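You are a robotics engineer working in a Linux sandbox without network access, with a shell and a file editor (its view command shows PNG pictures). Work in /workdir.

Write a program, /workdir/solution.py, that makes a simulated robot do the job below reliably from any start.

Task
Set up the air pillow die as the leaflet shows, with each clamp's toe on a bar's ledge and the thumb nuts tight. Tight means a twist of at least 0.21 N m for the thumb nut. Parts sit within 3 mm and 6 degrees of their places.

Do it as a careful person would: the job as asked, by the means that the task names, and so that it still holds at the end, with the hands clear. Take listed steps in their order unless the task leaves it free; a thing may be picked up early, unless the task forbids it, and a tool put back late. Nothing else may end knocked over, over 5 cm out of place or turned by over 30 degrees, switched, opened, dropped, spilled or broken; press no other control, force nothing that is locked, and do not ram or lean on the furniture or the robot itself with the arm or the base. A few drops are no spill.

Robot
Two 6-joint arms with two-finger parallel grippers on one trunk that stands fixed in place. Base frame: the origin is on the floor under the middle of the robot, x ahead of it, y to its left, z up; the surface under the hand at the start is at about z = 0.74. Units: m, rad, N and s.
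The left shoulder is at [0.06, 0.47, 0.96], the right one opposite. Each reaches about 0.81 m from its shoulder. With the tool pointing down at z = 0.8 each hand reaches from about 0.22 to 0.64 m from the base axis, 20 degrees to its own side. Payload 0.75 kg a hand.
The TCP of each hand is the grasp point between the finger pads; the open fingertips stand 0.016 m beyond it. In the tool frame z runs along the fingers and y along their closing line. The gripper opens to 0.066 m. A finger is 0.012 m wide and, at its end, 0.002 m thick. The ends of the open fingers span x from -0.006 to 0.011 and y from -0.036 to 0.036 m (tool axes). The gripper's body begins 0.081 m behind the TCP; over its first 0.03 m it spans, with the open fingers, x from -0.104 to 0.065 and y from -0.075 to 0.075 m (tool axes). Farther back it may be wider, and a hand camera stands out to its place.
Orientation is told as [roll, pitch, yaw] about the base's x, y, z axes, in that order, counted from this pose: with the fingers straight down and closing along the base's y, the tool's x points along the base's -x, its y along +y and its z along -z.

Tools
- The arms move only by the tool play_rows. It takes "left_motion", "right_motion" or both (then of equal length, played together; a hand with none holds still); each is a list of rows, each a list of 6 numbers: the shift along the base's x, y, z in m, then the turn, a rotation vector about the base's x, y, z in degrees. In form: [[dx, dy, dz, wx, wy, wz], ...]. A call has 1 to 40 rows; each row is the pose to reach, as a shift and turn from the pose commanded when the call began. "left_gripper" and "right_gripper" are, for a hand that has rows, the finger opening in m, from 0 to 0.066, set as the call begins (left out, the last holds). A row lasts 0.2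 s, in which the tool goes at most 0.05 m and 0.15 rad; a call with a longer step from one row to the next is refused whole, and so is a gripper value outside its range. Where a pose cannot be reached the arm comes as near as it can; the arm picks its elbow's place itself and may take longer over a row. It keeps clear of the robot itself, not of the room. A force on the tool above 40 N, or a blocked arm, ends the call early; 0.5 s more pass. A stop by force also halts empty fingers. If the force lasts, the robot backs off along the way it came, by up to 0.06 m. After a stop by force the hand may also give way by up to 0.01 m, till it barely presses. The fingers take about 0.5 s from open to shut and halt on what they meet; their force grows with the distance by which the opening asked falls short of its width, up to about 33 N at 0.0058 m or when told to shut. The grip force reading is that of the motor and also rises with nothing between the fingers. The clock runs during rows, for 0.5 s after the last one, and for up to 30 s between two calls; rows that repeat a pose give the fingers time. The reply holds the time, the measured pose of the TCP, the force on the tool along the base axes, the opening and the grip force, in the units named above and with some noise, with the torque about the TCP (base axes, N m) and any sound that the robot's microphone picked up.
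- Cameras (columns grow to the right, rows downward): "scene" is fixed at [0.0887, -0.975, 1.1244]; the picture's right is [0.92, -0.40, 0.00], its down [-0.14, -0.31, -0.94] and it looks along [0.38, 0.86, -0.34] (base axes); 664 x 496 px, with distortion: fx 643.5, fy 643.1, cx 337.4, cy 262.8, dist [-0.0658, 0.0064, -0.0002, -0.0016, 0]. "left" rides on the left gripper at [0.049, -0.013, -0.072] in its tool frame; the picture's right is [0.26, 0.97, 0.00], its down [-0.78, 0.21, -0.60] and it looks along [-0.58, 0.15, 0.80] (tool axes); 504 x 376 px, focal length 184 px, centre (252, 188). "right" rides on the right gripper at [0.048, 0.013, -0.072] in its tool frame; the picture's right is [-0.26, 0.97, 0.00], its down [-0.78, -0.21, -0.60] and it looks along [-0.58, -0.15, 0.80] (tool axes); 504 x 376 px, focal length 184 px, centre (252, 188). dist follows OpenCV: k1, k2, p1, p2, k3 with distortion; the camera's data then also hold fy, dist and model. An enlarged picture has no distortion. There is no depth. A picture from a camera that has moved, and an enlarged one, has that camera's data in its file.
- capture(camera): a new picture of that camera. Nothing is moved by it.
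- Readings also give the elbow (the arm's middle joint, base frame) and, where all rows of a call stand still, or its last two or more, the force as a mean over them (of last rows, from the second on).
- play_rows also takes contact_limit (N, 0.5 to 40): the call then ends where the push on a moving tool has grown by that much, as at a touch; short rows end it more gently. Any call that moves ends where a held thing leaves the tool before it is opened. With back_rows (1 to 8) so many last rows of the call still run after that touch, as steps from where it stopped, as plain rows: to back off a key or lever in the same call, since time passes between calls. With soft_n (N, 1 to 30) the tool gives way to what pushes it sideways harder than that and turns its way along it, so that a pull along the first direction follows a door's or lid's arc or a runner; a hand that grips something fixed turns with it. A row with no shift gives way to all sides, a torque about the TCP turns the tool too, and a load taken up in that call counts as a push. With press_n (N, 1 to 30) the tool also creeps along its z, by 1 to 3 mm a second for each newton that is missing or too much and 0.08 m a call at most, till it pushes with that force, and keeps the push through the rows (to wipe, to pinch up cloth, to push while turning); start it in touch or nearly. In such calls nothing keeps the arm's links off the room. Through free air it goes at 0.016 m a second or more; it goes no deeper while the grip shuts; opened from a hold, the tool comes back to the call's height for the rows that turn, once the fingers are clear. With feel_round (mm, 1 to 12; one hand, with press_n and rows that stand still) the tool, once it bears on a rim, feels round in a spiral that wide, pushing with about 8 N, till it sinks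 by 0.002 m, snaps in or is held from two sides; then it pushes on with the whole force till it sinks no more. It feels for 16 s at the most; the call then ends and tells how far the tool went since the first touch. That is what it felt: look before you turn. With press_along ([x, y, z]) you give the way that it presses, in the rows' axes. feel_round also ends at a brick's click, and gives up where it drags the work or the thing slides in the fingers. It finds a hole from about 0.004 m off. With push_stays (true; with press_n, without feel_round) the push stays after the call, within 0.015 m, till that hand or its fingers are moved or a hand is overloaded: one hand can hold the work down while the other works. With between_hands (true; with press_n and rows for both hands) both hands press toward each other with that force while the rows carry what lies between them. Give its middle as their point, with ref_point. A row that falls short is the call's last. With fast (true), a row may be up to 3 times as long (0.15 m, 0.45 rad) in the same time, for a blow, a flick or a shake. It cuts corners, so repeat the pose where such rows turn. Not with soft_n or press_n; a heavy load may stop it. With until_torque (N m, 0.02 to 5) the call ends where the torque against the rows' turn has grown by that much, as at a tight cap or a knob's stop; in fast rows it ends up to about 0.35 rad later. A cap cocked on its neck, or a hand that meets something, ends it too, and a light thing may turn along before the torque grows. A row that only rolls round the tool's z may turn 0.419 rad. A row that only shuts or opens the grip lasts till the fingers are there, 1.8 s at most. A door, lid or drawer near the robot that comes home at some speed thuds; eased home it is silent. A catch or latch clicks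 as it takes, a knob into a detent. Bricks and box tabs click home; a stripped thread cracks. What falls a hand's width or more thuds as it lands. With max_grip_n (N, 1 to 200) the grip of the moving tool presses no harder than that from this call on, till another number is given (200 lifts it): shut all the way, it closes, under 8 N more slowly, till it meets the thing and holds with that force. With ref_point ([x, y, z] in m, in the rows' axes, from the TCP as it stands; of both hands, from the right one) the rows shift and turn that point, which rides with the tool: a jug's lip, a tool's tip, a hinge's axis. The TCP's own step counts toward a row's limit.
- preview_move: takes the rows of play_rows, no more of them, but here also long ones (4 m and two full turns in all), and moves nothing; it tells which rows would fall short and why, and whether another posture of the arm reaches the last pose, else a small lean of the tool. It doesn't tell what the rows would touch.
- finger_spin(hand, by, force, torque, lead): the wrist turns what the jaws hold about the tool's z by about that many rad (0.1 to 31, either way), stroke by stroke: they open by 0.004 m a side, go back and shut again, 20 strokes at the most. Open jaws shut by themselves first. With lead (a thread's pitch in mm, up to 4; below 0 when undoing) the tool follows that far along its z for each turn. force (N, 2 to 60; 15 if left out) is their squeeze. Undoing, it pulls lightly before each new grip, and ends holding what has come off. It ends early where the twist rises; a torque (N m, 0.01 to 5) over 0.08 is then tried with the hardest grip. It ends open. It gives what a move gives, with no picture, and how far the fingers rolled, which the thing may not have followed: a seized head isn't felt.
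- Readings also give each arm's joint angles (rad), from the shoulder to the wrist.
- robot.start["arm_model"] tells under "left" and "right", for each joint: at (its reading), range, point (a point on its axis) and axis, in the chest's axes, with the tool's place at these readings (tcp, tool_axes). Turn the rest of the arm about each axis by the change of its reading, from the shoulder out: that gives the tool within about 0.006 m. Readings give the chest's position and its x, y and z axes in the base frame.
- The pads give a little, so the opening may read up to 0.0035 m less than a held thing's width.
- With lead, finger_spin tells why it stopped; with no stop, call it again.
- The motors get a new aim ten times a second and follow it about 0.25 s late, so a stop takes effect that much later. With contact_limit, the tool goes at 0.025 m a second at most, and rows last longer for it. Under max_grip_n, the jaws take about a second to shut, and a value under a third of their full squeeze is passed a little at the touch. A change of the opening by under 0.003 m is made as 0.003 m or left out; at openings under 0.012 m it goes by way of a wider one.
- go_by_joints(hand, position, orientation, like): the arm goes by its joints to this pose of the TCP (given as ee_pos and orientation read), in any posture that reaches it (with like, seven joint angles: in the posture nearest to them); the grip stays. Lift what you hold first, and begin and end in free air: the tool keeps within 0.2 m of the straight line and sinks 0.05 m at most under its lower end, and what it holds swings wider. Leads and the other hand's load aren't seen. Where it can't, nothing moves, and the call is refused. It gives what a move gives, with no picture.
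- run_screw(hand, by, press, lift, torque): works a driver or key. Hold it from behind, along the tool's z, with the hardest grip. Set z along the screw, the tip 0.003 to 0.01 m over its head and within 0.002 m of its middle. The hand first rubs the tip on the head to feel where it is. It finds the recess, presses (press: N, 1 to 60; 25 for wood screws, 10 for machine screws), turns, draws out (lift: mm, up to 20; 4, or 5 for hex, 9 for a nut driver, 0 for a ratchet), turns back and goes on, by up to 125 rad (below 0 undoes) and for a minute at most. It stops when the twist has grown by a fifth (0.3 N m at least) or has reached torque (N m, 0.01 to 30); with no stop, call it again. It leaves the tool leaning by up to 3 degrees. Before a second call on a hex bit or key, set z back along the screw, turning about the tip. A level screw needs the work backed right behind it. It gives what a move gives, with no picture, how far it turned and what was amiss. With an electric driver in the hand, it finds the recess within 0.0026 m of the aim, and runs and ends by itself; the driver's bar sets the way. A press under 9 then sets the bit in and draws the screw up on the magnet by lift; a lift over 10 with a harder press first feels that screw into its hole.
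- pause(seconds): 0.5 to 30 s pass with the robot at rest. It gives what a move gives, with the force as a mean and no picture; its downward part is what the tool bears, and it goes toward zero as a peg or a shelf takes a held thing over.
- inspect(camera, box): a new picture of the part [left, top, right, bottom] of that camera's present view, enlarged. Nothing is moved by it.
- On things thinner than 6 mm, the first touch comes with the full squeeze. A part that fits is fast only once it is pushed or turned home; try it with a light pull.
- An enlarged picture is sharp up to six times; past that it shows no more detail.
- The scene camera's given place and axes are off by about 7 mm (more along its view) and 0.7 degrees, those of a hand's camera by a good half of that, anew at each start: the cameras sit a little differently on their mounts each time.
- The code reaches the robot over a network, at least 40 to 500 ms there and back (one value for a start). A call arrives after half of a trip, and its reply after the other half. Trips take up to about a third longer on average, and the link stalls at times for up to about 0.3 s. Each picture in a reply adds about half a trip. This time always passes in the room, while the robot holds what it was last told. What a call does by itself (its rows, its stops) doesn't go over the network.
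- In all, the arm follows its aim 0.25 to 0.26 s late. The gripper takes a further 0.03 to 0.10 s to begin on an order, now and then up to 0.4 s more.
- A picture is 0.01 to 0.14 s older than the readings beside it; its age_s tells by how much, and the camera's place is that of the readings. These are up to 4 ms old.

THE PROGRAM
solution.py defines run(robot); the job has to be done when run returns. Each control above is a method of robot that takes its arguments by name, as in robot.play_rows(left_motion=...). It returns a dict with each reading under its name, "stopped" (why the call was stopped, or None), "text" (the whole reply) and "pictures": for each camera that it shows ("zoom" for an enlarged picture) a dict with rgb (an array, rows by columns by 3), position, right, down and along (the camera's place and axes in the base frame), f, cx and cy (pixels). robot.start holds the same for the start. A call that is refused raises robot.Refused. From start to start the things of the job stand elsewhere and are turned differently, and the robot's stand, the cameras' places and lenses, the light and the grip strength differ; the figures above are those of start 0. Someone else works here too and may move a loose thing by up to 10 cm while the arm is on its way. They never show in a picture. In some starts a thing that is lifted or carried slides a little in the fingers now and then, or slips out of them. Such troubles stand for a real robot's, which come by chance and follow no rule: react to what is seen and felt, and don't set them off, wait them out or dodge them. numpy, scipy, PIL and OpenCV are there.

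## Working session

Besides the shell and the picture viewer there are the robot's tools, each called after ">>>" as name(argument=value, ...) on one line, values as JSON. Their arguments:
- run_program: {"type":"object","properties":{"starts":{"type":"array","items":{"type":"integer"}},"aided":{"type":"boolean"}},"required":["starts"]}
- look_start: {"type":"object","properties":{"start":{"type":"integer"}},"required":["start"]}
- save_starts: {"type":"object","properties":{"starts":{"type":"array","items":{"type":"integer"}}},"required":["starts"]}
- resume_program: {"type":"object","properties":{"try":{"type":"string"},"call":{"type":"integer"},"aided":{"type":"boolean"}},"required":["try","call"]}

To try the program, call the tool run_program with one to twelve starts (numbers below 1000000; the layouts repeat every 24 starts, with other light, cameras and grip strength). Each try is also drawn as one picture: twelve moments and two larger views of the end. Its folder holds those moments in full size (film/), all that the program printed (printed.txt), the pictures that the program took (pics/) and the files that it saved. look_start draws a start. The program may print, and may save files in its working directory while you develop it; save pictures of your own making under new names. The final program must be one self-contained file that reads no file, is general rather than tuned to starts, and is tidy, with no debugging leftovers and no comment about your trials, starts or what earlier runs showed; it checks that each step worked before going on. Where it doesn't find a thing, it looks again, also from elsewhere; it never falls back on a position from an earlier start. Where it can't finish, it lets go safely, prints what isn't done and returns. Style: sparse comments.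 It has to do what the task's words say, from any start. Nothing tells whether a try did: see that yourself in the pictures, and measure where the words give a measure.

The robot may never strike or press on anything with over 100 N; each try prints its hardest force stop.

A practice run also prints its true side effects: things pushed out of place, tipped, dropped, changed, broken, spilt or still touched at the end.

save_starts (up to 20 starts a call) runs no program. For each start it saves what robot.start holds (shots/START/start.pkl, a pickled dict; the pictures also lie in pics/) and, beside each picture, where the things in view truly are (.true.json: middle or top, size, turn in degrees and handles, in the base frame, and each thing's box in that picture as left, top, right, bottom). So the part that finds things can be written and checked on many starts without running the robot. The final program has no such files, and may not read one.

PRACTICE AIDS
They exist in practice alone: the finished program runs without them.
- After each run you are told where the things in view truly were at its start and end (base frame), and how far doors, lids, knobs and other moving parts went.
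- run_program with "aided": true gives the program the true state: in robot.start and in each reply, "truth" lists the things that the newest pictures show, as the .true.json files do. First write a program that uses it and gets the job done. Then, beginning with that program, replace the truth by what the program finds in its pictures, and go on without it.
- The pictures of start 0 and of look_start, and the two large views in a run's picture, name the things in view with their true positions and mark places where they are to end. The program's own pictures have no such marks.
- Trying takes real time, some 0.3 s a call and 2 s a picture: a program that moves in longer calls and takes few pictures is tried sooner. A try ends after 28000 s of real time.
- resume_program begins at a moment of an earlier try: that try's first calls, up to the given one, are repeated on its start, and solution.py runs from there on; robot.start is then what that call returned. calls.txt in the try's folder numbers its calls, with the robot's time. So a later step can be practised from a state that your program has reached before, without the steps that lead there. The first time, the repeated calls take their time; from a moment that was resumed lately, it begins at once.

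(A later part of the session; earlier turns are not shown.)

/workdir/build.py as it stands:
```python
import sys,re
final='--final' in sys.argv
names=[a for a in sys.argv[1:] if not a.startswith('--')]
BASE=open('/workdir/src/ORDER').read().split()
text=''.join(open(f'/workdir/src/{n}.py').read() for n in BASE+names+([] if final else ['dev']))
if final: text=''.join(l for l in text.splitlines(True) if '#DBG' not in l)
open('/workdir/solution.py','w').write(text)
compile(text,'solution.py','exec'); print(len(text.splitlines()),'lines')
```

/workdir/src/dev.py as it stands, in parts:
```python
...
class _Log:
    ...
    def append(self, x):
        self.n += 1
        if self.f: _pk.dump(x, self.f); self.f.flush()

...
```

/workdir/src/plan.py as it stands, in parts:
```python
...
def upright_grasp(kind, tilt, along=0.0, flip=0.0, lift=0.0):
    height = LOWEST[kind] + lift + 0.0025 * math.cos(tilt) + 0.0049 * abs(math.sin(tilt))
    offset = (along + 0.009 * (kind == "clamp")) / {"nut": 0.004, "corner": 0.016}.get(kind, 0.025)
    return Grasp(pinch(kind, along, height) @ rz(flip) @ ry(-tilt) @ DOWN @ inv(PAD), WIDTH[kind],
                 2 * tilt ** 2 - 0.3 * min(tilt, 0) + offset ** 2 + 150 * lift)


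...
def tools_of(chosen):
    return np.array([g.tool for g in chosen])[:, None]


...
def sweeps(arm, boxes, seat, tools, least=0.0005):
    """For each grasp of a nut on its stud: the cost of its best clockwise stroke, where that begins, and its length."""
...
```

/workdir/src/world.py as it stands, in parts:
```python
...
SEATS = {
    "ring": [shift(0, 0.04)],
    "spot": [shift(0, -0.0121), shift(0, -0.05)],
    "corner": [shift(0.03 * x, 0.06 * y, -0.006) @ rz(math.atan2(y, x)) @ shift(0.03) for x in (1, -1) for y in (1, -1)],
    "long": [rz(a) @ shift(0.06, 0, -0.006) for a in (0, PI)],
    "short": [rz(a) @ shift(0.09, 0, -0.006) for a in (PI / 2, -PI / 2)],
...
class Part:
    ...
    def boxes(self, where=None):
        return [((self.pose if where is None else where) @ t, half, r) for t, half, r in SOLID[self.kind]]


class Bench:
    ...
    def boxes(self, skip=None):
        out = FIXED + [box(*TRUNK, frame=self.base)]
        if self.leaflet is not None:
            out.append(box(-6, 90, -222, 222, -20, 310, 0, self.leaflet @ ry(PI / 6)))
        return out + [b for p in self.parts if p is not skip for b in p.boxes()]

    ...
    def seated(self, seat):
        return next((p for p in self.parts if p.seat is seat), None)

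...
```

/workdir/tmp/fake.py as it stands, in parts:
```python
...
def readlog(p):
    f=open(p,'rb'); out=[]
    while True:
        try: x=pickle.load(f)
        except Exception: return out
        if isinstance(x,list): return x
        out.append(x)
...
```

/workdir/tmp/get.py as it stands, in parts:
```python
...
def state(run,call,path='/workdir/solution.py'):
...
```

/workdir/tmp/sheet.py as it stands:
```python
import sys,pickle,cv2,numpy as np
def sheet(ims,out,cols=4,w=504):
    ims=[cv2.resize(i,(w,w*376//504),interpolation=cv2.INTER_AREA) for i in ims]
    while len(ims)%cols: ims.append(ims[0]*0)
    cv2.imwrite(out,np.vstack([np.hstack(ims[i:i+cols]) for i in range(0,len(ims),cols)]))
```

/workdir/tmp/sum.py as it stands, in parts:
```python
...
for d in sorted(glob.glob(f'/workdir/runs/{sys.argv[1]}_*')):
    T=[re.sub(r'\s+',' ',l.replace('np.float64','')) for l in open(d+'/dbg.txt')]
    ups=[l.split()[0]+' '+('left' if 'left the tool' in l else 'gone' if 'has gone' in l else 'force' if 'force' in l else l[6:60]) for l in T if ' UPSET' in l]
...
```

>>> resume_program(try="038_start159", call=1012)

```text
start 159: the program ran to its end; ended at 2235 s after 401 calls; force stops 0; side effects: none; picture: runs/040_start159/film.png
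truly, at the start (base frame, m): corner electrode middle [0.699, 0.293, 0.756], turned 90.0 degrees; corner electrode middle [0.399, 0.206, 0.756], turned 173.0 degrees; corner electrode middle [0.623, 0.127, 0.756], turned -162.0 degrees; corner electrode middle [0.482, 0.462, 0.756], turned -160.0 degrees; long bar electrode middle [0.376, 0.313, 0.756], turned 89.0 degrees; toe clamp middle [0.634, -0.085, 0.745], turned -79.0 degrees; short bar electrode middle [0.295, 0.064, 0.756], turned 131.0 degrees; toe clamp middle [0.28, -0.269, 0.745], turned -179.0 degrees; long bar electrode middle [0.541, 0.302, 0.756], turned 127.0 degrees; toe clamp middle [0.281, -0.022, 0.745], turned -26.0 degrees; short bar electrode middle [0.621, 0.402, 0.756], turned -135.0 degrees; toe clamp middle [0.563, -0.311, 0.745], turned 33.0 degrees; valve ring electrode middle [0.395, -0.405, 0.753], turned -53.0 degrees; spot electrode middle [0.324, -0.187, 0.753], turned -71.0 degrees; spot electrode middle [0.617, -0.204, 0.753], turned -47.0 degrees; thumb nut middle [0.631, -0.26, 0.747], turned -5.0 degrees
truly, at the end (base frame, m): corner electrode middle [0.418, -0.081, 0.766], turned 178.0 degrees; corner electrode middle [0.521, -0.081, 0.766], turned -90.0 degrees; corner electrode middle [0.418, 0.081, 0.766], turned 91.0 degrees; corner electrode middle [0.522, 0.081, 0.766], turned 0.0 degrees; long bar electrode middle [0.534, 0.001, 0.766], turned -90.0 degrees; toe clamp middle [0.47, -0.122, 0.761], turned 180.0 degrees; short bar electrode middle [0.47, 0.093, 0.766], turned 0.0 degrees; toe clamp middle [0.562, 0.0, 0.761], turned -90.0 degrees; long bar electrode middle [0.407, 0.0, 0.766], turned 90.0 degrees; toe clamp middle [0.47, 0.122, 0.761], turned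 0.0 degrees; short bar electrode middle [0.47, -0.092, 0.766], turned 180.0 degrees; toe clamp middle [0.379, 0.0, 0.761], turned 90.0 degrees; valve ring electrode middle [0.47, 0.039, 0.769], turned -94.0 degrees; spot electrode middle [0.47, -0.012, 0.769], turned -136.0 degrees; spot electrode middle [0.47, -0.05, 0.769], turned -24.0 degrees; thumb nut middle [0.631, -0.26, 0.747], turned -5.0 degrees
calls 402 real 514 cpu 29 MB 151
```

```bash
cd /workdir && f=$(ls -d runs/040*)/dbg.txt; grep -v "settle\|haul\|identify\|placed" $f | sed 's/np.float64//g; s/  */ /g' | awk '/ step /{printf "|h%s tw%s %s", $4,$5,$6; next} / M /{printf "|%s tw%s %s", $4,$5,$6; next} / grip /{printf "\n grip "; next} {printf "\n%s", substr($0,1,70)}' | tail -n +10 | cut -c1-900
```

```text
[30] height 0.84 199 2.31 [-0.14 0.03 2.53 -2.35 2.18 0.01]
 grip |h1.67 tw0.04 26.8
[38] height 0.83 204 1.67 [-0.35 -0.15 1.62 -1.32 2.65 0.02]
 grip |h0.9 tw0.05 26.4
[44] height 0.78 198 0.9 [-0.35 -0.14 0.84 4.53 3.76 -0.01]
[47] TURN right 11.75 49.0 24.49 320.0 22.0 0.9 1591.3
[51] height 0.66 245 0.84 [-0.09 0.94 0.98 2.91 4.13 -0.07]
 grip |h0.9 tw-0.18 26.2
 grip |h0.82 tw-0.16 26.2
 grip |h0.75 tw-0.27 26.9
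[71] height 0.75 270 0.75 [-0.29 0.4 0.81 1.87 2.92 -0.05]
 grip |h0.73 tw-0.22 26.2
 grip |h0.65 tw-0.16 26.2
 grip |h0.58 tw-0.17 26.2
[91] height 0.77 270 0.58 [-0.23 0.15 0.52 0.79 3.17 -0.02]
 grip |h0.5 tw-0.09 26.6|h0.48 tw-0.15 26.0|h0.46 tw0.02 26.2|h0.45 tw-0.08 26.2
 grip |h0.43 tw-0.15 26.0|h0.41 tw-0.26 26.0|h0.39 tw-0.13 24.2
 grip |h0.37 tw-0.11 26.2|h0.35 tw-0.08 26.2|h0.33 tw0.02 26.2|h0.31 tw-0.02 26.2
[118] height 0.73 272 0.31 [-0.55 0.21 0.29 1.76 2.31 -0.04]
 grip |h0.27 tw-0.09 26.3|h0.25 tw-0.03 26.3|h0.23 tw-0.02 26.3|h0.22 tw-0.1 26.3
 grip |h0.2 tw-0.13 26.2|h0.18 tw-0.05 26.2|h0.16 tw-0.1 26.2|h0.14 tw0.0 26.2
 grip |h0.12 tw-0.17 26.0|h0.1 tw0.0 26.2|h0.08 tw0.05 26.2
[141] UPSET stopped in row 3 (right hand): the held thing left the too
[144] TURN right 11.79 49.0 24.49 320.0 20.0 0.89 1841.3
[147] height 0.69 245 0.29 [-0.43 0.27 0. 4.11 5.2 -0.03]
 grip |h0.0 tw0.09 26.3|h0.0 tw0.13 26.2|h0.0 tw0.24 26.3|h0.0 tw0.32 26.3
 grip |h0.0 tw-0.09 26.4|h0.0 tw0.02 26.2|h0.0 tw0.24 26.2|h0.0 tw0.39 26.3
 grip |h0.0 tw-0.08 26.6|h0.0 tw-0.02 26.3|h0.0 tw0.26 26.2
[179] height 0.73 232 0.0 [-0.07 0.18 -0.42 3.11 4.39 -0.03]
[179] FAR DONE True 0.59
[185] STROKE 0.0 26.9|0.2 tw-0.11 26.4|0.7 tw-0.23 26.4|1.7 tw-0.24 26.4|2.8 tw-0.26 26.4|3.9 tw-0.24 26.4|5.5 tw-0.2 26.4|6.8 tw-0.17 26.4|8.2 tw-0.13 26.4|9.7 tw-0.1 26.4|11.3 tw-0.03 26.4|12.2 tw-0.04 26.4|13.3 tw-0.04 26.4|14.6 tw-0.01 26.4|15.8 tw-0.01 26.4|16.8 tw-0.02 26.4|18.2 tw-0.01 26.4|19.2 tw-0.03 26.4|20.3 tw-0.04 26.4|21.4 tw-0.05 26.4|22.8 tw-0.0 26.4|24.0 tw0.03 26.4|24.9 tw-0.03 26.4|26.2 tw-0.03 26.4|27.4 tw-0.01 26.4|28.6 tw0.0 26.4|29.7 tw-0.0 26.4|30.8 tw-0.02 26.4|32.0 tw0.02 26.4|33.0 tw-0.01 26.4|34.2 tw-0.01 26.4|35.2 tw-0.02 26.4|36.5 tw-0.02 26.4|37.7 tw-0.0 26.4|38.8 tw-0.03 26.4|39.9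 tw0.02 26.4|41.1 tw-0.0 26.4
[223] TURN right 11.79 49.0 24.49 320.0 20.0 0.89 1896.0
[227] height 0.68 246 0.0 [-0.11 0.4 0.04 4.93 4.4 -0.07]
 grip |h0.02 tw-0.17 26.2|h0.0 tw-0.06 26.2|h0.0 tw-0.23 26.2|h0.0 tw0.05 26.2
 grip |h0.0 tw0.01 26.3|h0.0 tw0.03 26.3|h0.0 tw0.06 26.4|h0.0 tw0.2 26.4
 grip |h0.0 tw-0.13 26.6|h0.0 tw0.11 26.3|h0.0 tw0.28 26.3|h0.0 tw0.26 26.3
[258] height 0.77 251 0.0 [-0.38 0.48 -0.36 3.52 4.63 -0.05]
 grip |h0.0 tw-0.02 26.6|h0.0 tw-0.11 26.4|h0.0 tw0.18 26.2|h0.0 tw0.43 26.3
[267] height 0.72 235 0.0 [-0.01 0.1 0.15 3.67 5.64 0.03]
[267] FAR DONE True 0.68
[274] STROKE 0.0 27.1|0.0 tw-0.14 26.4|0.3 tw-0.25 26.4|1.1 tw-0.31 26.4|2.5 tw-0.33 26.4|3.9 tw-0.26 26.4|5.4 tw-0.22 26.4|7.0 tw-0.11 26.4|8.2 tw-0.13 26.4|9.3 tw-0.12 26.4|10.9 tw-0.07 26.4|12.0 tw-0.08 26.4|13.6 tw-0.04 26.4|14.5 tw-0.02 26.4|15.7 tw-0.03 26.4|17.1 tw0.01 26.4|18.2 tw0.0 26.4|19.2 tw-0.04 26.4|20.2 tw-0.04 26.4|21.5 tw0.01 26.4|22.9 tw0.01 26.4|24.0 tw-0.03 26.4|25.1 tw-0.02 26.4|26.3 tw0.03 26.4|27.2 tw-0.02 26.4|28.6 tw0.0 26.4|29.9 tw0.02 26.4|31.0 tw0.01 26.4|32.1 tw0.01 26.4|33.3 tw0.02 26.4|34.3 tw-0.01 26.4|35.4 tw0.0 26.4|36.3 tw0.01 26.4|37.6 tw0.01 26.4|38.7 tw-0.04 26.4|40.3 tw0.05 26.4|41.0 tw-0.04 26.4
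[312] TURN right 11.78 49.0 24.49 320.0 20.0 0.89 2031.6
[316] height 0.67 245 0.15 [-0.34 0.35 0.08 4.04 4.38 -0.04]
 grip |h0.06 tw0.03 26.3|h0.04 tw-0.08 26.2|h0.02 tw-0.02 26.2|h0.01 tw-0.02 26.2
 grip |h0.0 tw0.07 26.3|h0.0 tw-0.07 26.3|h0.0 tw0.03 26.6|h0.0 tw0.06 26.6
 grip |h0.0 tw-0.12 26.3|h0.0 tw0.09 26.2|h0.0 tw0.31 26.3|h0.0 tw0.38 26.3
[347] height 0.76 275 0.0 [-0.11 0.14 0. 0.87 2.75 -0.03]
 grip |h0.0 tw0.14 26.6|h0.0 tw-0.01 26.4|h0.0 tw0.38 26.2|h0.0 tw0.36 26.3
[356] height 0.7 239 0.0 [-0.11 0.23 0.19 4.16 4.48 0.03]
[356] FAR DONE True 0.63
[363] STROKE 0.0 26.8|0.3 tw-0.11 26.4|0.5 tw-0.25 26.4|1.1 tw-0.33 26.4|2.5 tw-0.32 26.4|4.1 tw-0.25 26.4|5.5 tw-0.21 26.4|7.0 tw-0.14 26.4|8.4 tw-0.11 26.4|9.6 tw-0.12 26.4|10.7 tw-0.1 26.4|12.1 tw-0.09 26.4|13.5 tw-0.03 26.4|14.9 tw-0.01 26.4|15.9 tw0.01 26.4|17.1 tw-0.03 26.4|18.2 tw-0.03 26.4|19.2 tw-0.05 26.4|20.5 tw-0.04 26.4|21.7 tw-0.01 26.4|22.9 tw0.02 26.4|23.9 tw-0.01 26.4|25.2 tw-0.0 26.4|26.2 tw-0.05 26.4|27.5 tw-0.02 26.4|28.5 tw-0.04 26.4|29.8 tw0.02 26.4|30.8 tw-0.02 26.4|32.3 tw0.03 26.4|33.4 tw0.02 26.4|34.4 tw0.03 26.4|35.5 tw0.04 26.4|36.5 tw-0.02 26.4|37.8 tw0.01 26.4|39.0 tw-0.02 26.4|40.2 tw-0.01 26.4|41.3 tw0.03 26.4
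```

```bash
cd /workdir && python build.py job >/dev/null; grep -n "TURN" runs/038_start161/dbg.txt | head -4 | cut -c1-100; cd tmp; python - <<'E'
from lib import *
for r in range(159,171):
    L=readlog(f'/workdir/runs/038_start{r}/log.pkl')
    f={h:[x[2][h+'_finger_force'] for x in L if isinstance(x[2],dict) and 0.026<x[2].get(h+'_opening',0)<0.0272] for h in('left','right')}
    print(r,{h:round(float(np.median(v)),1) for h,v in f.items() if v},end=' ')
E
cat > r2.py <<'E'
from get import *
m,w=state('038_start161',1332)
globals().update({k:v for k,v in vars(m).items() if k not in('state',)})
b=w.bench; nut=b.seated(SEATS['nut'][0]); boxes=b.boxes(nut)
for arm in w.arms:
  print(arm.hand,arm.chain.bend)
  for tilt in (43,46,48,49,50,51):
    row=[]
    for along in (0,1.5,3):
      for lift in (0,1.5,-1):
        g=upright_grasp('nut',math.radians(tilt),along/1000,0,lift/1000)
        c,bg,sp=sweeps(arm,boxes,nut.seat,tools_of([g]),-0.001)
        row.append('%.1f/%d'%(c[0],math.degrees(sp[0])))
    print(tilt,row)
E
python r2.py
```

```text
448:[917]  TURN right 8.07 49.0 24.49 50.0 30.0 0.64 1273.9
582:[1261]  TURN right 10.2 49.0 24.49 50.0 30.0 0.64 1729.6
652:[1407]  TURN right 10.2 49.0 24.49 50.0 30.0 0.64 1917.4
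657:[1417]  TURN right 10.19 49.0 24.49 50.0 30.0 0.64 1929.2
159 {'left': 27.0, 'right': 27.0} 160 {'left': 33.0, 'right': 33.0} 161 {'left': 21.0, 'right': 21.0} 162 {'left': 31.9, 'right': 32.0} 163 {'left': 21.0, 'right': 21.0} 164 {'left': 28.0, 'right': 27.9} 165 {'left': 21.0, 'right': 21.0} 166 {'left': 23.0, 'right': 23.0} 167 {'left': 33.0, 'right': 33.0} 168 {'left': 33.0, 'right': 33.0} 169 {'left': 31.0, 'right': 31.0} 170 {'left': 33.0, 'right': 33.0} left 0.1960425996798481
43 ['inf/0', 'inf/0', 'inf/0', 'inf/0', 'inf/0', 'inf/0', 'inf/0', 'inf/0', 'inf/0']
46 ['inf/0', 'inf/0', 'inf/0', 'inf/0', 'inf/0', 'inf/0', 'inf/0', 'inf/0', 'inf/0']
48 ['inf/0', 'inf/0', 'inf/0', 'inf/0', 'inf/0', 'inf/0', 'inf/0', 'inf/0', 'inf/0']
49 ['inf/0', 'inf/0', 'inf/0', 'inf/0', 'inf/0', 'inf/0', 'inf/0', 'inf/0', 'inf/0']
50 ['inf/0', 'inf/0', 'inf/0', 'inf/0', 'inf/0', 'inf/0', 'inf/0', 'inf/0', 'inf/0']
51 ['inf/0', 'inf/0', 'inf/0', 'inf/0', 'inf/0', 'inf/0', 'inf/0', 'inf/0', 'inf/0']
right 0.1958998167766367
43 ['inf/0', 'inf/0', 'inf/0', 'inf/0', 'inf/0', 'inf/0', 'inf/0', 'inf/0', 'inf/0']
46 ['inf/0', '13.9/10', 'inf/0', 'inf/0', 'inf/0', 'inf/0', 'inf/0', 'inf/0', 'inf/0']
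48 ['8.9/22', '8.1/22', 'inf/0', '10.1/18', '9.0/18', 'inf/0', '15.2/10', '12.3/12', 'inf/0']
49 ['inf/0', '8.4/26', 'inf/0', 'inf/0', '9.2/22', 'inf/0', 'inf/0', '10.4/18', 'inf/0']
50 ['inf/0', 'inf/0', 'inf/0', 'inf/0', 'inf/0', 'inf/0', 'inf/0', 'inf/0', 'inf/0']
51 ['inf/0', 'inf/0', 'inf/0', 'inf/0', 'inf/0', 'inf/0', 'inf/0', 'inf/0', 'inf/0']
```

```bash
cd /workdir && ls && wc -l src/*.py && cat build.py && grep -n "TURNING" -n src/*.py | cut -c1-200
```

```text
build.py
old
pics
runs
shots
solution.py
src
start0
tmp
   235 src/arm.py
    75 src/dev.py
    18 src/e0.py
    19 src/e1.py
    34 src/e10.py
    57 src/e11.py
     8 src/e12.py
    13 src/e13.py
    37 src/e14.py
    52 src/e2.py
    35 src/e3.py
    13 src/e4.py
     7 src/e5.py
    84 src/e6.py
    85 src/e7.py
    92 src/e8.py
    71 src/e9.py
    42 src/exp_base.py
   533 src/job.py
     1 src/k.py
   136 src/kin.py
    64 src/mesh.py
    78 src/models.py
   203 src/move.py
     0 src/nojob.py
   351 src/plan.py
   291 src/see.py
     9 src/state.py
   206 src/vis.py
   216 src/world.py
  3065 total
import sys,re
final='--final' in sys.argv
names=[a for a in sys.argv[1:] if not a.startswith('--')]
BASE=open('/workdir/src/ORDER').read().split()
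text=''.join(open(f'/workdir/src/{n}.py').read() for n in BASE+names+([] if final else ['dev']))
if final: text=''.join(l for l in text.splitlines(True) if '#DBG' not in l)
open('/workdir/solution.py','w').write(text)
compile(text,'solution.py','exec'); print(len(text.splitlines()),'lines')
src/e14.py:10:    both, every = job.arms, list(TURNING)
src/e14.py:17:            TURNING[:] = [g for g in every if abs(g.tool[2, 2] + math.cos(math.radians(49))) < 0.001] if nut.low else every
src/e14.py:19:        job.arms, TURNING[:] = both, every
src/e14.py:22:        own = np.array([g.cost for g in TURNING]) * 3
src/e14.py:23:        _, tool, begin, span = min(((cost + extra, g.tool, begin, span) for g, extra, cost, begin, span in zip(TURNING, own, *sweeps(arm, boxes, seat, tools_of(TURNING), -0.001))), key=l
src/job.py:363:        own = np.array([g.cost for g in TURNING]) * (1 + nut.low) + luck(nut, len(TURNING))
src/job.py:366:             for g, extra, cost, begin, span in zip(TURNING, own, *sweeps(arm, boxes, seat, tools_of(TURNING), -0.001))),
src/plan.py:42:TURNING = [upright_grasp("nut", tilt, along / 1000, 0, lift / 1000)
```

```bash
cd /workdir && cat src/job.py
```

```text
LEAD = 0.00125 / (2 * PI)
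TIGHT = 0.21
PATIENCE = 9000
NAMES = {"ring": "valve ring", "spot": "spot electrodes", "corner": "corner electrodes", "long": "long bars",
         "short": "short bars", "clamp": "toe clamps", "nut": "thumb nuts"}
# Where to try a part next when it does not go in.
AROUND = [(0, 0)] * 2 + [(r * math.cos(a), r * math.sin(a)) for r in (0.0013, 0.0024) for a in np.arange(6) * 7 * PI / 6]


def sits(kind, where, seat):
    off = apart(where, seat)
    return (norm(off[:2]) < 0.0025 and abs(off[2]) < 0.002 and norm(off[3:5]) < 0.07
            and (kind in ROUND or abs(off[5]) < 0.09))


class Job(Workplace):
    """Picking, seating and tightening, with a check after each."""

    def locate(self, arm, part):
        """Measure a loose part from near by; one that is not there is given up as lost."""
        if part in self.bench.parts:
            view = closeup(self.bench, arm, part.mesh, part.pose)
            fit = view.slide(part, view.fit(part, part.pose, freedom(part, 0.4)), freedom(part, 0.4))
            colour = view.coloured(part, fit.t)
            dbg("  seen", fit.score, fit.count, colour, apart(fit.t, part.pose) * 1000)  #DBG
            keep("fit", kind=part.kind, t=inv(view.cam) @ fit.t)  #DBG
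            mirroring = self.bench.level(part.centre) > TABLE
            if fit.score > 0.4 and colour > 0.6 or fit.score > 0.62 and (colour > 0.3 or mirroring):
                part.pose = fit.t
                return True
            self.bench.lose(part)
        return False

    def pick(self, move):
        arm, part, tool = move.arm, move.part, move.grasp.tool
        planned, twist = part.pose, inv(part.pose) @ move.source
        self.use(arm)
        self.travel(arm, arm.ik(self.hover(arm, move.source @ tool, 0.04), True), opening=0.066)
        self.look(arm)
        if not self.locate(arm, part) or strides(planned, part.pose, 0.004, 0.08) > 1:
            return
        part.failures += 1
        miss = arm.settle(shift(z=0.008) @ part.pose @ twist @ tool, 0.0015, 0.003, 0.01, 3, opening=move.opening)
        if miss[2] < 0.005 and self.locate(arm, part):
            miss = arm.settle(part.pose @ twist @ tool, 0.001, 0.001, 0.003, 8)
            if miss[2] < 0.003:
                arm.jaws(0)
                dbg("  closed", arm.opening * 1000, move.grasp.width * 1000)  #DBG
                if abs(arm.opening - move.grasp.width + 0.0005) < (0.0045 if move.target is None else 0.002):
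                    off = apart(inv(part.pose @ twist) @ arm.pose, tool, PAD[:3, 3])
                    arm.held, arm.grasp = part, nudge(tool, off * [1, 0, 1, 0, 1, 0], PAD[:3, 3])
                    arm.load = MASS[part.kind]
                    part.failures, part.flat = part.failures - 1, move.target is not None
                    self.bench.parts.remove(part)
                else:
                    if arm.opening < 0.003 and part.failures > 2:
                        self.bench.lose(part)
                    arm.jaws(min(max(move.opening, arm.opening + 0.008), 0.066))
        if not arm.held:
            self.rise(arm)

    def regard(self, arm):
        """Measure how the part lies in the fingers; tells whether that is clear."""
        part, tool = arm.held, arm.pose
        where, pad = tool @ inv(arm.grasp), (tool @ PAD)[:3, 3]
        view = closeup(self.bench, arm, part.mesh, where)
        ahead = np.cross(tool[:3, 1], [0, 0, 1])
        axes = np.array([ahead / norm(ahead), tool[:3, 1], np.cross(ahead, tool[:3, 1]) / norm(ahead)]).T
        lever = np.cross(axes.T, apply(where, part.mesh.centre) - pad).T
        jac = np.block([[axes, lever], [np.zeros((3, 3)), axes]])
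        firm, loose = (jac @ np.diag(np.square(s)) @ jac.T for s in ([0.002, 0.0006, 0.0004, 0.015, 0.04, 0.04],
                                                                     [0.008, 0.0006, 0.006, 0.02, 0.3, 0.15]))
        best, other = view.fit(part, where, firm, 0.003), view.fit(part, where, loose, 0.006)
        if max(best.score, other.score) < 0.62:
            frame = pose(axes, pad)
            starts = [frame @ shift(x, 0, z) @ ry(a) @ inv(frame) @ where
                      for x in (0, -0.006, 0.006) for z in (0, -0.005) for a in (0, -0.25, 0.25)]
            other = max([other] + [view.fit(part, t, loose) for t in starts], key=lambda f: f.score)
        dbg("  inhand", best.score, other.score, best.count, apart(best.t, where) * 1000, apart(other.t, where) * 1000, arm.opening * 1000)  #DBG
        if other.score > best.score + 0.06:
            best = other
        best = view.slide(part, best, firm if best.score > 0.55 else loose)
        keep("fit", kind=part.kind, t=inv(view.cam) @ best.t)  #DBG
        if best.score > 0.42:
            arm.grasp = inv(best.t) @ tool
        return best.score > 0.42

    def let_go(self, arm, room):
        part, arm.held, arm.load = arm.held, None, 0.0
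        part.pose = arm.pose @ inv(arm.grasp)
        self.bench.parts.append(part)
        arm.jaws(min(arm.opening + room, 0.066))
        self.rise(arm, 0.03)
        return part

    def set_down(self, arm, target):
        part = arm.held
        arm.settle(shift(z=0.006) @ target @ arm.grasp, 0.002, 0.003, tries=2)
        arm.follow(arm.line(shift(z=-0.0015) @ target @ arm.grasp, 0.003), False)
        self.let_go(arm, 0.012).pose = target
        if not part.flat or target[2, 2] < 0.999:
            self.bench.lose(part)

    def deliver(self, arm, seat, may_seat=True):
        """Bring the held part to its seat, or to a place from which it can be taken better."""
        part = arm.held
        off = np.abs(apart(arm.pose @ inv(arm.grasp), seat))
        if may_seat and part.kind == "corner" and part.failures < 5 and (off < [0.003, 0.009, 0.002, 0.07, 0.07, 0.35]).all():
            self.regard(arm)
            self.shove(arm, seat)
            return self.release(arm, seat)
        self.rise(arm)
        may_seat &= self.regard(arm) and (part.kind not in ROUND or norm((arm.grasp @ PAD)[:2, 3]) < 0.005)
        grasp, move = arm.grasp, Plan(self.bench, self.arms, part, seat).from_hand(arm, may_seat)
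        if move is None:
            move = Move(0, arm, part, part.pose, False)
        dbg(" PUT", move.seated, move.cost, apart(move.target, seat) * 1000 if move.seated else (move.target[:3, 3] * 1000, move.target[2, :3]))  #DBG
        self.travel(arm, arm.ik(self.hover(arm, move.target @ arm.grasp), True))
        self.look(arm)
        self.regard(arm)
        if strides(grasp, arm.grasp, 0.003, 0.08) > 1:
            return
        if not move.seated:
            if clearance(self.bench.boxes()[2:], move.target, part_points(part)) > 0.002 or move.target is part.pose:
                self.set_down(arm, move.target)
        elif self.insert(arm, move.target, seat):
            self.release(arm, seat)
        else:
            part.failures += 1
            self.blame(part, seat)
            self.deliver(arm, seat, False)

    def release(self, arm, seat):
        """Let go at the seat and see that the part sits; what it may have pushed is to be checked too."""
        part = self.let_go(arm, 0.0085 if arm.held.kind == "nut" else 0.0065)
        part.seat = seat
        self.check(part)
        for other in self.bench.parts if part.kind in SLIDES or part.seat is None else []:
            if other is not part and clearance(other.boxes(), seat, part_points(part)) < 0.006:
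                other.doubted = self.bench.presume(other, 0.008, 0.002)

    def check(self, part):
        """Leave a part counted as seated only if it is seen to sit."""
        sitting, part.doubted = self.confirm(part, part.seat), False
        if not sitting:
            part.seat, part.flat, part.failures = None, False, part.failures + 1
        if sitting is None:
            self.bench.lose(part)

    def gap(self, kind, seat):
        """The corners at the ends of a bar's seat, and by how much each stands back from the bar's end."""
        out = []
        for corner in (p for p in self.bench.parts if p.kind == "corner" and p.seat is not None and kind in BARS):
            ends = apply(inv(seat) @ corner.pose @ shift(-0.03) @ rz([PI / 4, -PI / 4]), [[0.025, 0, 0], [0.035, 0, 0]])
            out += [(end[0, 1], corner, np.abs(end[:, 1]).min() - MESH[kind].verts[:, 1].max())
                    for end in ends if np.abs(end[:, 0]).max() < 0.012]
        return [item[1:] for item in sorted(out, key=lambda item: item[0])]

    def blame(self, part, seat):
        """After a part has not gone in, look again at its neighbours; give a bar more room if it needs it."""
        gap = self.gap(part.kind, seat)
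        self.bench.doubt(seat[:3, 3], 0.065)
        if gap and (sum(room for _, room in gap) < -0.001 or part.failures % 3 == 0):
            min(gap, key=lambda item: item[1])[0].seat = None

    def dip(self, arm, target, seat):
        """Bring a bar between its corners, one end first; gives the pose to go on to, or None."""
        kind, grasp, half = arm.held.kind, arm.grasp, arm.held.mesh.verts[:, 1].max()
        gate, gap = ENTRY[kind] - target[2, 3] + seat[2, 3], [room for _, room in self.gap(kind, seat)]
        room = dict(zip((-1, 1), gap if len(gap) == 2 else (0.0008, 0.0008)))

        def at(end, height, along, drop=0.005):
            return shift(z=gate + height) @ target @ shift(y=end * along) @ rx(-end * drop / half) @ arm.grasp

        cost = {end: rate(arm, self.bench.boxes(), at(end, 0, 0)[None], arm.opening, arm.load, -0.003)[0] for end in room}
        for end in sorted((e for e in room if cost[e] <= min(cost.values()) + 5), key=lambda e: cost[e] + 1000 * room[e]):
            first, last = room[end] - 0.0031, 0.0018 - room[-end]
            arm.settle(at(end, 0.012, first), 0.0008, 0.003, tries=6)
            if arm.settle(at(end, 0.0005, first), 0.002, 0.0015, 0.003, 3)[2] < 0.003:
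                across = at(end, 0.0005, max(first, last))
                for _ in range(2):
                    arm.follow(arm.line(across, 0.002), False)
                dbg("  across", end, np.array(gap) * 1000, cost[1], cost[-1], apart(arm.pose @ inv(arm.grasp), across @ inv(arm.grasp))[:3] * 1000)  #DBG
                for height, drop in ((-0.0015, 0.0035), (-0.005, 0.002), (-0.01, 0)):
                    arm.follow(arm.line(at(end, height, last - 0.0003, drop), 0.002), False)
                    dbg("   lower", apart(arm.pose @ inv(arm.grasp), at(end, height, last - 0.0003, drop) @ inv(arm.grasp))[:3] * 1000)  #DBG
            self.regard(arm)
            slid = strides(grasp, arm.grasp, 0.004, 0.12) > 1
            ends = apply(inv(target) @ arm.pose @ inv(arm.grasp), [[0, half, 0], [0, -half, 0]])
            dbg("  dip", end, ends.ravel() * 1000, apart(arm.grasp, grasp) * 1000)  #DBG
            if ends[:, 2].max() < gate - 0.0035 and not slid:
                return target @ shift(y=end * (max(room[end], last) - room[-end]) / 2)
            arm.follow(arm.line(shift(z=0.012) @ arm.pose, 0.004))
            if slid:
                break

    def insert(self, arm, target, seat):
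        """Lower the held part past each edge that can stop it."""
        kind = arm.held.kind
        gate, offsets, above = ENTRY[kind] - target[2, 3] + seat[2, 3], AROUND, 0.0065
        if kind in BARS:
            target, gate, offsets, above = self.dip(arm, target, seat), ENTRY["corner"], AROUND[:8], 0.005
        if target is None:
            return False
        if kind == "corner" and any(p.kind in BARS and p.seat is not None for p in self.bench.parts):
            # Held farther out, a corner passes the bars' ends.
            for height in (0.04, 0.022):
                arm.settle(shift(z=height) @ target @ shift(0.003) @ arm.grasp, 0.001, 0.003, tries=3)
        depth, height, grasp = max(gate - 0.011, -0.002), gate, arm.grasp
        for k, offset in enumerate(offsets):
            aim = target @ shift(*offset)
            if k:
                arm.follow(arm.line(shift(z=max(gate - height, 0) + above) @ arm.pose, 0.004))
                if k % 4 == 1 or kind in BARS:
                    self.look(arm)
                    self.regard(arm)
                if strides(grasp, arm.grasp, 0.004, 0.1) > 1 or k > 2 and height > gate + 0.004:
                    return False
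            goal = aim @ arm.grasp
            arm.settle(shift(z=max(gate, height) + above) @ goal, 0.0006, 0.0025, tries=14)
            for press in (0, 0.003):
                arm.follow(arm.line(shift(z=depth - press) @ goal, 0.003), False)
                height = arm.miss(goal)[2]
                dbg("  down", k, gate * 1000, arm.miss(goal) * 1000)  #DBG
                if height < max(min(depth + 0.004, gate - 0.004), 0.001) or height > gate + 0.004:
                    break
            if height < max(gate - 0.0035, 0.002):
                break
        else:
            return False
        if kind in BARS and abs(apart(target, seat)[4]) > 0.07:
            self.tuck(arm, aim, seat)
        elif kind == "nut":
            self.start_thread(arm, seat, aim)
        elif kind in SLIDES:
            self.shove(arm, target)
        elif depth > 0:
            arm.follow(arm.line(shift(z=-0.001) @ goal, 0.003), False)
        return True

    def shove(self, arm, target):
        """Slide the held part along the groove to its place."""
        lead = along = 0.0
        for _ in range(6):
            last, along = along, apart(arm.pose @ inv(arm.grasp), target)[1]
            dbg("  along", along * 1000, lead * 1000)  #DBG
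            if abs(along) < (0.0007 if arm.held.kind in BARS else 0.0004):
                break
            lead = np.clip(lead - 0.6 * along, -0.003, 0.003) * (along * last > 0)
            arm.follow(arm.line(shift(z=0.001) @ target @ shift(y=lead) @ arm.grasp, 0.003), False)

    def tuck(self, arm, target, seat):
        """Draw a leaning bar's foot toward its low side, so that the high side comes off the groove's rim."""
        low = seat[:3, 0] * np.sign(apart(target, seat)[4])
        for pull in (0.002, 0.003, 0.004):
            goal = shift(*low * pull) @ target @ arm.grasp
            arm.follow(arm.line(shift(z=0.001) @ goal, 0.002) + arm.line(shift(z=-0.002) @ goal, 0.002, goal), False)
            dbg("  tuck", arm.miss(target @ arm.grasp) * 1000)  #DBG
            if arm.miss(goal)[2] < 0.0012:
                break

    def find_near(self, arm, part, seat):
        """The pose of a part that was let go at its seat, or None."""
        kind, yaw = part.kind, 0.001 if part.kind in ROUND else 0.06
        arm.jaws(0.066)
        self.look(arm)
        view = closeup(self.bench, arm, part.mesh, seat)
        home = seat @ shift(z=ENTRY[kind] * (kind == "nut"))
        best = view.fit(part, home, [0.0015, 0.0015, 0.002 if kind == "nut" else 0.0005, 0.015, 0.015, yaw], 0.003)
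        starts = [home, part.pose, home @ shift(z=0.005)]
        if kind == "clamp":
            starts += [seat @ rz(a) for a in (-0.1, 0.1)]
            starts += [seat @ shift(z=0.003) @ rz(a) @ ry(-0.08) for a in np.radians([-30, -20, -10, 10, 20, 30])]
        if best.score < 0.42:
            beside = slide_search(view.pic, part.mesh, inv(view.cam) @ home, view.pic.f / 10, view.others(part))
            starts += [view.cam @ t for _, t in beside]
        other = max((view.fit(part, t, [0.002, 0.002, 0.003, 0.1, 0.1, 2 * yaw], 0.003) for t in starts), key=lambda f: f.score)
        dbg("  placed", best.score, other.score, best.count, apart(best.t, seat) * 1000, apart(other.t, seat) * 1000, view.coloured(part, best.t))  #DBG
        if other.score > best.score + (0.13 if kind in BRASS else 0.05):
            best = other
        if kind == "corner":
            best = view.slide(part, best, [0.0015, 0.0015, 0.001, 0.02, 0.02, yaw])
        keep("fit", kind=part.kind, t=inv(view.cam) @ best.t)  #DBG
        if best.score > 0.42:
            return best.t

    def confirm(self, part, seat):
        """Look whether a part sits, and push a clamp straight; tells None if the part is not there."""
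        sides = []
        for attempt in range(12):
            where = self.find_near(self.active, part, seat)
            if where is None and self.inspect(seat[:3, 3], 0.16, attempt):
                where = self.find_near(self.active, part, seat)
            if where is None:
                return None
            part.pose, off = where, apart(where, seat)
            if part.kind == "nut":
                return norm(off[:2]) < 0.0035 and norm(off[3:5]) < 0.1
            if part.kind == "corner" and abs(off[1]) > 0.001 * (1 + part.doubted) + 0.0004 * part.failures:
                return False
            if part.kind != "clamp" or norm(off[:2]) > 0.003 or attempt == 11:
                return sits(part.kind, where, seat)
            if sits("clamp", where, seat) and abs(off[5]) < 0.05 + 0.005 * attempt:
                return True
            side = np.sign(off[3] if abs(off[3]) > 0.07 else off[5])
            if not self.straighten(part, seat, side, 0.001 * min(sides.count(side), 5)):
                return sits("clamp", where, seat)
            sides.append(side)

    def straighten(self, clamp, seat, side, extra):
        """Push a clamp whose heel stands out to one side, by the heel if that is in reach, else by the toe."""
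        boxes, lift = self.bench.boxes(clamp), np.clip(2 * apart(clamp.pose, seat)[2], 0, 0.004)
        for side, *where in ((side, (0.008, 0.011), (0.0055, 0.004 + lift), 0.0095 + lift),
                             (-side, (-0.02, -0.015, -0.011), (0.003, 0.005), 0.0085)):
            (poses, own), out = pushes(seat, side, *where), seat[:3, 1] * side
            stand = 0.005 + max((apply(clamp.pose, [[x, 0, 0] for x in where[0]]) - seat[:3, 3]) @ out)
            back = shift(*out * stand)
            cost = own + [np.maximum(*(rate(arm, boxes, t, 0, least=-0.001) for t in (poses, back @ poses))) for arm in self.arms]
            if np.isfinite(cost.min()):
                arm, goal = self.arms[cost.min(1).argmin()], poses[cost.min(0).argmin()]
                dbg("  straighten", arm.hand, where[0][0] > 0, side, extra * 1000, cost.min(), apart(goal, seat @ DOWN) * 1000)  #DBG
                self.use(arm)
                self.travel(arm, arm.ik(self.hover(arm, back @ goal), True), opening=0.0)
                arm.settle(back @ goal, 0.001, 0.001)
                f0 = np.array(arm.reply[arm.hand + "_force"])  #DBG
                for way in [*np.arange(stand - 0.003, -extra, -0.003), -0.002 - extra, -0.002 - extra]:
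                    arm.follow(arm.line(shift(*out * way) @ goal, 0.0015), False)
                    dbg("  pushed", arm.miss(goal)[:3] * 1000, f0, arm.reply[arm.hand + "_force"])  #DBG
                arm.follow(arm.line(shift(z=0.002) @ back @ goal, 0.005))
                self.rise(arm, 0.03)
                return True
        return False

    def orbit(self, arm, seat, tool, height, begin, end, lead=LEAD):
        """Lead the hand round a stud, rising or sinking with the thread."""
        angles = np.linspace(begin, end, int(abs(end - begin) / 0.13) + 2)[1:]
        heights = np.maximum(height + lead * (angles - begin), 0)
        arm.follow(list(arm.ik(seat @ shift(z=heights) @ rz(angles) @ tool)), lead == 0)
        return heights[-1]

    def start_thread(self, arm, seat, target):
        height, begin = ENTRY["nut"] - 0.0015, heading(inv(seat) @ target)
        poses = seat @ shift(z=ENTRY["nut"] - 0.0005) @ rz(begin - CIRCLE) @ arm.grasp
        free = np.isfinite(rate(arm, self.bench.boxes(), poses, WIDTH["nut"] + 0.008, least=-0.001))
        free[1:] &= np.abs(np.diff(arm.ik(poses)[:, 5])) < 1
        self.orbit(arm, seat, arm.grasp, height, begin, begin - CIRCLE[max(np.append(free, False).argmin() - 3, 0)])

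    def nut_height(self, arm, nut, guess):
        view = closeup(self.bench, arm, nut.mesh, nut.seat @ shift(z=guess))
        fit = max((view.fit(nut, nut.seat @ shift(z=z), [0.0004, 0.0004, 0.002, 0.01, 0.01, 0.001], 0.002)
                   for z in (guess, 0, 0.003, 0.006)), key=lambda f: f.score)
        keep("fit", kind="nut", t=inv(view.cam) @ fit.t)  #DBG
        dbg("  height", fit.score, fit.count, guess * 1000, apart(fit.t, nut.seat) * 1000)  #DBG
        height = max(apart(fit.t, nut.seat)[2], 0) if fit.score > 0.4 else guess
        nut.pose = nut.seat @ shift(z=height)
        return height

    def tighten(self, nut):
        """Run a nut down, see that its clamp is still straight, and turn on till the twist is felt."""
        seat, boxes = nut.seat, self.bench.boxes(nut)
        own = np.array([g.cost for g in TURNING]) * (1 + nut.low) + luck(nut, len(TURNING))
        _, arm, tool, begin, span = min(
            ((cost + extra, arm, g.tool, begin, span) for arm in self.arms
             for g, extra, cost, begin, span in zip(TURNING, own, *sweeps(arm, boxes, seat, tools_of(TURNING), -0.001))),
            key=lambda way: way[0])
        dbg(" TURN", arm.hand, _, math.degrees(math.acos(-tool[2, 2])), tool[2, 3] * 1000, math.degrees(begin), math.degrees(span), arm.ik(seat @ rz(begin) @ tool)[2], arm.reply["time_s"])  #DBG
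        if span == 0:
            return
        height, wide, end = apart(nut.pose, seat)[2], WIDTH["nut"] + 0.008, begin - span
        enough, floor = 0.25 / tool[2, 2] ** 2, -1 if nut.low else 0.0012
        self.use(arm)
        self.travel(arm, arm.ik(self.hover(arm, seat @ shift(z=height) @ rz(begin) @ tool), True), opening=0.066)
        self.look(arm)
        first = height = self.nut_height(arm, nut, height)
        turned = seen = 0.0
        while turned < 30 and nut.felt < enough and height > floor:
            if turned:
                self.orbit(arm, seat, tool, height + 0.003, end, begin, 0)
            arm.settle(seat @ shift(z=height + 0.0003) @ rz(begin) @ tool, 0.001, 0.0012, opening=wide)
            if turned > seen + (2.5 if height > 0.001 else 1):
                seen, height = turned, self.nut_height(arm, nut, height)
            arm.jaws(0)
            dbg("  grip", arm.opening * 1000, arm.twist(), turned, arm.miss(seat @ shift(z=height) @ rz(begin) @ tool) * 1000)  #DBG
            if abs(arm.opening - WIDTH["nut"]) > 0.003:
                nut.doubted, nut.failures = True, nut.failures + 1
                break
            angle = begin
            while angle > end + 0.01 and nut.felt < enough and height > floor:
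                step = min(max((height - (0.0005 if nut.low else 0.0009)) / LEAD, 0.1), angle - end)
                try:
                    height, angle, turned = self.orbit(arm, seat, tool, height, angle, angle - step), angle - step, turned + step
                except Upset:
                    # Fingers slide off a nut that will turn no further.
                    nut.felt += 0.15 * (height < 0.0005 and arm.opening < 0.007)
                    raise
                # Turning on past the thread's end can only be the fingers skidding at full squeeze.
                nut.felt += max(arm.twist() - TIGHT, 0) * (height < 0.0007) + 0.035 * step * (height == 0)
                dbg("   step", step, height * 1000, arm.twist(), arm.opening * 1000, arm.miss(seat @ shift(z=height) @ rz(angle) @ tool) * 1000)  #DBG
                if abs(arm.opening - WIDTH["nut"]) > 0.0015:
                    break
            arm.jaws(wide)
        arm.jaws(wide)
        self.rise(arm, 0.03)
        height = self.nut_height(arm, nut, height)
        nut.felt *= height < 0.0008
        nut.tight = nut.felt >= enough
        if turned >= 30 and height > max(first - 0.0015, 0.002):
            # The thread has not taken: the nut may be upside down.
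            nut.seat, nut.rivals = None, [(nut.pose, False), (nut.pose @ shift(z=0.017) @ rx(PI), False)]
        elif not nut.low and height < 0.002:
            clamp = min((p for p in self.bench.parts if p.kind == "clamp"), key=lambda p: norm(p.centre - nut.centre))
            self.confirm(clamp, clamp.seat)
            nut.low = True

    def recover(self):
        arm, bench, part = self.active, self.bench, self.active.held
        if part:
            part.pose = arm.pose @ inv(arm.grasp)
            if arm.dropped():
                arm.held, arm.load = None, 0.0
                bench.doubt(part.centre, 0.06)
                if bench.presume(part, 0.012, 0.06):
                    bench.parts.append(part)
                else:
                    part.pose[2, 3] = 0
                    bench.lose(part)
            elif part.kind == "nut" and bench.presume(part, 0.0035, ENTRY["nut"] + 0.0025):
                # The thread may have taken it already.
                self.let_go(arm, 0.0085)
        if not arm.held:
            arm.jaws(min(arm.opening + 0.012, 0.066))
        self.rise(arm, 0.01)

    def find(self, kind):
        """Search from ever nearer till what was mislaid, or is missing of this kind, is found."""
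        bench = self.bench
        bench.mislaid |= {kind} & set(bench.missing())
        place = bench.last_seen
        for variant, radius in ((0, 2), (1, 0.16), (2, 0.16), (4, 2), (5, 2)):
            for part in bench.loose() if bench.mislaid and variant == 4 else []:
                if norm(part.centre - place) < 0.12:
                    bench.lose(part)
            self.search(place, variant, radius)
        bench.sought = True

    def next_move(self, kind, seat):
        """What has fallen or lies on the plate is taken first."""
        bench = self.bench
        loose = [p for p in bench.loose() if p.kind == kind]
        astray = [p for p in loose if p.fallen or not p.flat or bench.level(p.centre) > TABLE]
        blockers = bench.blockers(kind, seat)
        for part in sorted(blockers or astray, key=lambda p: (p.failures // 4, norm(p.pose[:3, 3] - seat[:3, 3]))):
            move = (not part.fallen and choose(bench, self.arms, [part], seat)) or rescue(bench, self.arms, part)
            if move:
                return move
        others = [p for p in loose if p not in astray and not blockers]
        return choose(bench, self.arms, others, seat) or next(filter(None, (rescue(bench, self.arms, p) for p in others)), None)

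    def advance(self, kind, seat):
        """Do the next thing that an open seat needs; tells whether there is one."""
        bench, holder = self.bench, next((a for a in self.arms if a.held), None)
        doubted = [p for p in bench.parts if p.doubted and p.seat is not None]
        unsure = [p for p in bench.parts if p.rivals]
        if holder:
            self.deliver(holder, seat, holder.held.kind == kind)
        elif bench.mislaid and not bench.sought:
            self.find(kind)
        elif unsure:
            self.size_up(unsure[0])
        elif doubted:
            self.inspect(doubted[0].centre, 0.18)
            self.check(doubted[0])
        elif bench.seated(seat):
            self.tighten(bench.seated(seat))
        else:
            move = self.next_move(kind, seat)
            dbg("MOVE", kind, move and (move.arm.hand, move.seated, round(move.cost, 1), round(math.degrees(math.acos(-(move.source @ move.grasp.tool)[2, 2]))), move.grasp.width, round(math.degrees(wrap(heading(move.source) - heading(move.part.pose))))), move and move.part.centre * 1000, seat[:3, 3] * 1000, self.active.reply["time_s"])  #DBG
            if move:
                self.pick(move)
            elif bench.blockers(kind, seat):
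                part = bench.blockers(kind, seat)[0]
                if part.failures % 2:
                    part.seat, part.doubted = seat, True
                else:
                    bench.lose(part)
            else:
                for part in [p for p in bench.loose() if p.kind == kind]:
                    bench.lose(part)
                self.find(kind)
                return bool(bench.seated(seat) or self.next_move(kind, seat))
        return True

    def open_seats(self):
        return [(kind, seat) for kind in COUNT for seat in SEATS[kind]
                if not self.bench.seated(seat) or kind == "nut" and not self.bench.seated(seat).tight]

    def attempt(self, step, *args):
        """Tells whether a step came off, or None if it was upset."""
        try:
            if self.upset:
                self.recover()
            self.upset = False
            return step(*args)
        except (Upset, ValueError, IndexError, cv2.error):
            dbg("UPSET", _tb.format_exc()[-700:] if not isinstance(__import__("sys").exc_info()[1], Upset) else __import__("sys").exc_info()[1])  #DBG
            self.upset = True

    def work(self):
        tries = collections.Counter()
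        while self.open_seats() and self.active.reply["time_s"] < PATIENCE:
            kind, seat = self.open_seats()[0]
            tries[id(seat)] += 1
            if tries[id(seat)] > 50 or self.attempt(self.advance, kind, seat) is False:
                break

    def finish(self):
        if self.active and self.active.held:
            self.deliver(self.active, SEATS[self.active.held.kind][0], False)
        if not any(arm.held for arm in self.arms):
            self.use(None)
        return self.active is None


def run(robot):
    job = Job(robot)
    if any(job.attempt(job.begin) for _ in range(3)):
        job.work()
    clear = any(job.attempt(job.finish) for _ in range(10))
    undone = [*dict.fromkeys(NAMES[kind] for kind, _ in job.open_seats())] + ["clearing the hands"] * (not clear)
    print("Not done: " + ", ".join(undone) + "." if undone else "The die is set up and its nuts are tight.")
    dbg("END", job.arms[0].reply["time_s"], job.arms[1].reply["time_s"])  #DBG
```

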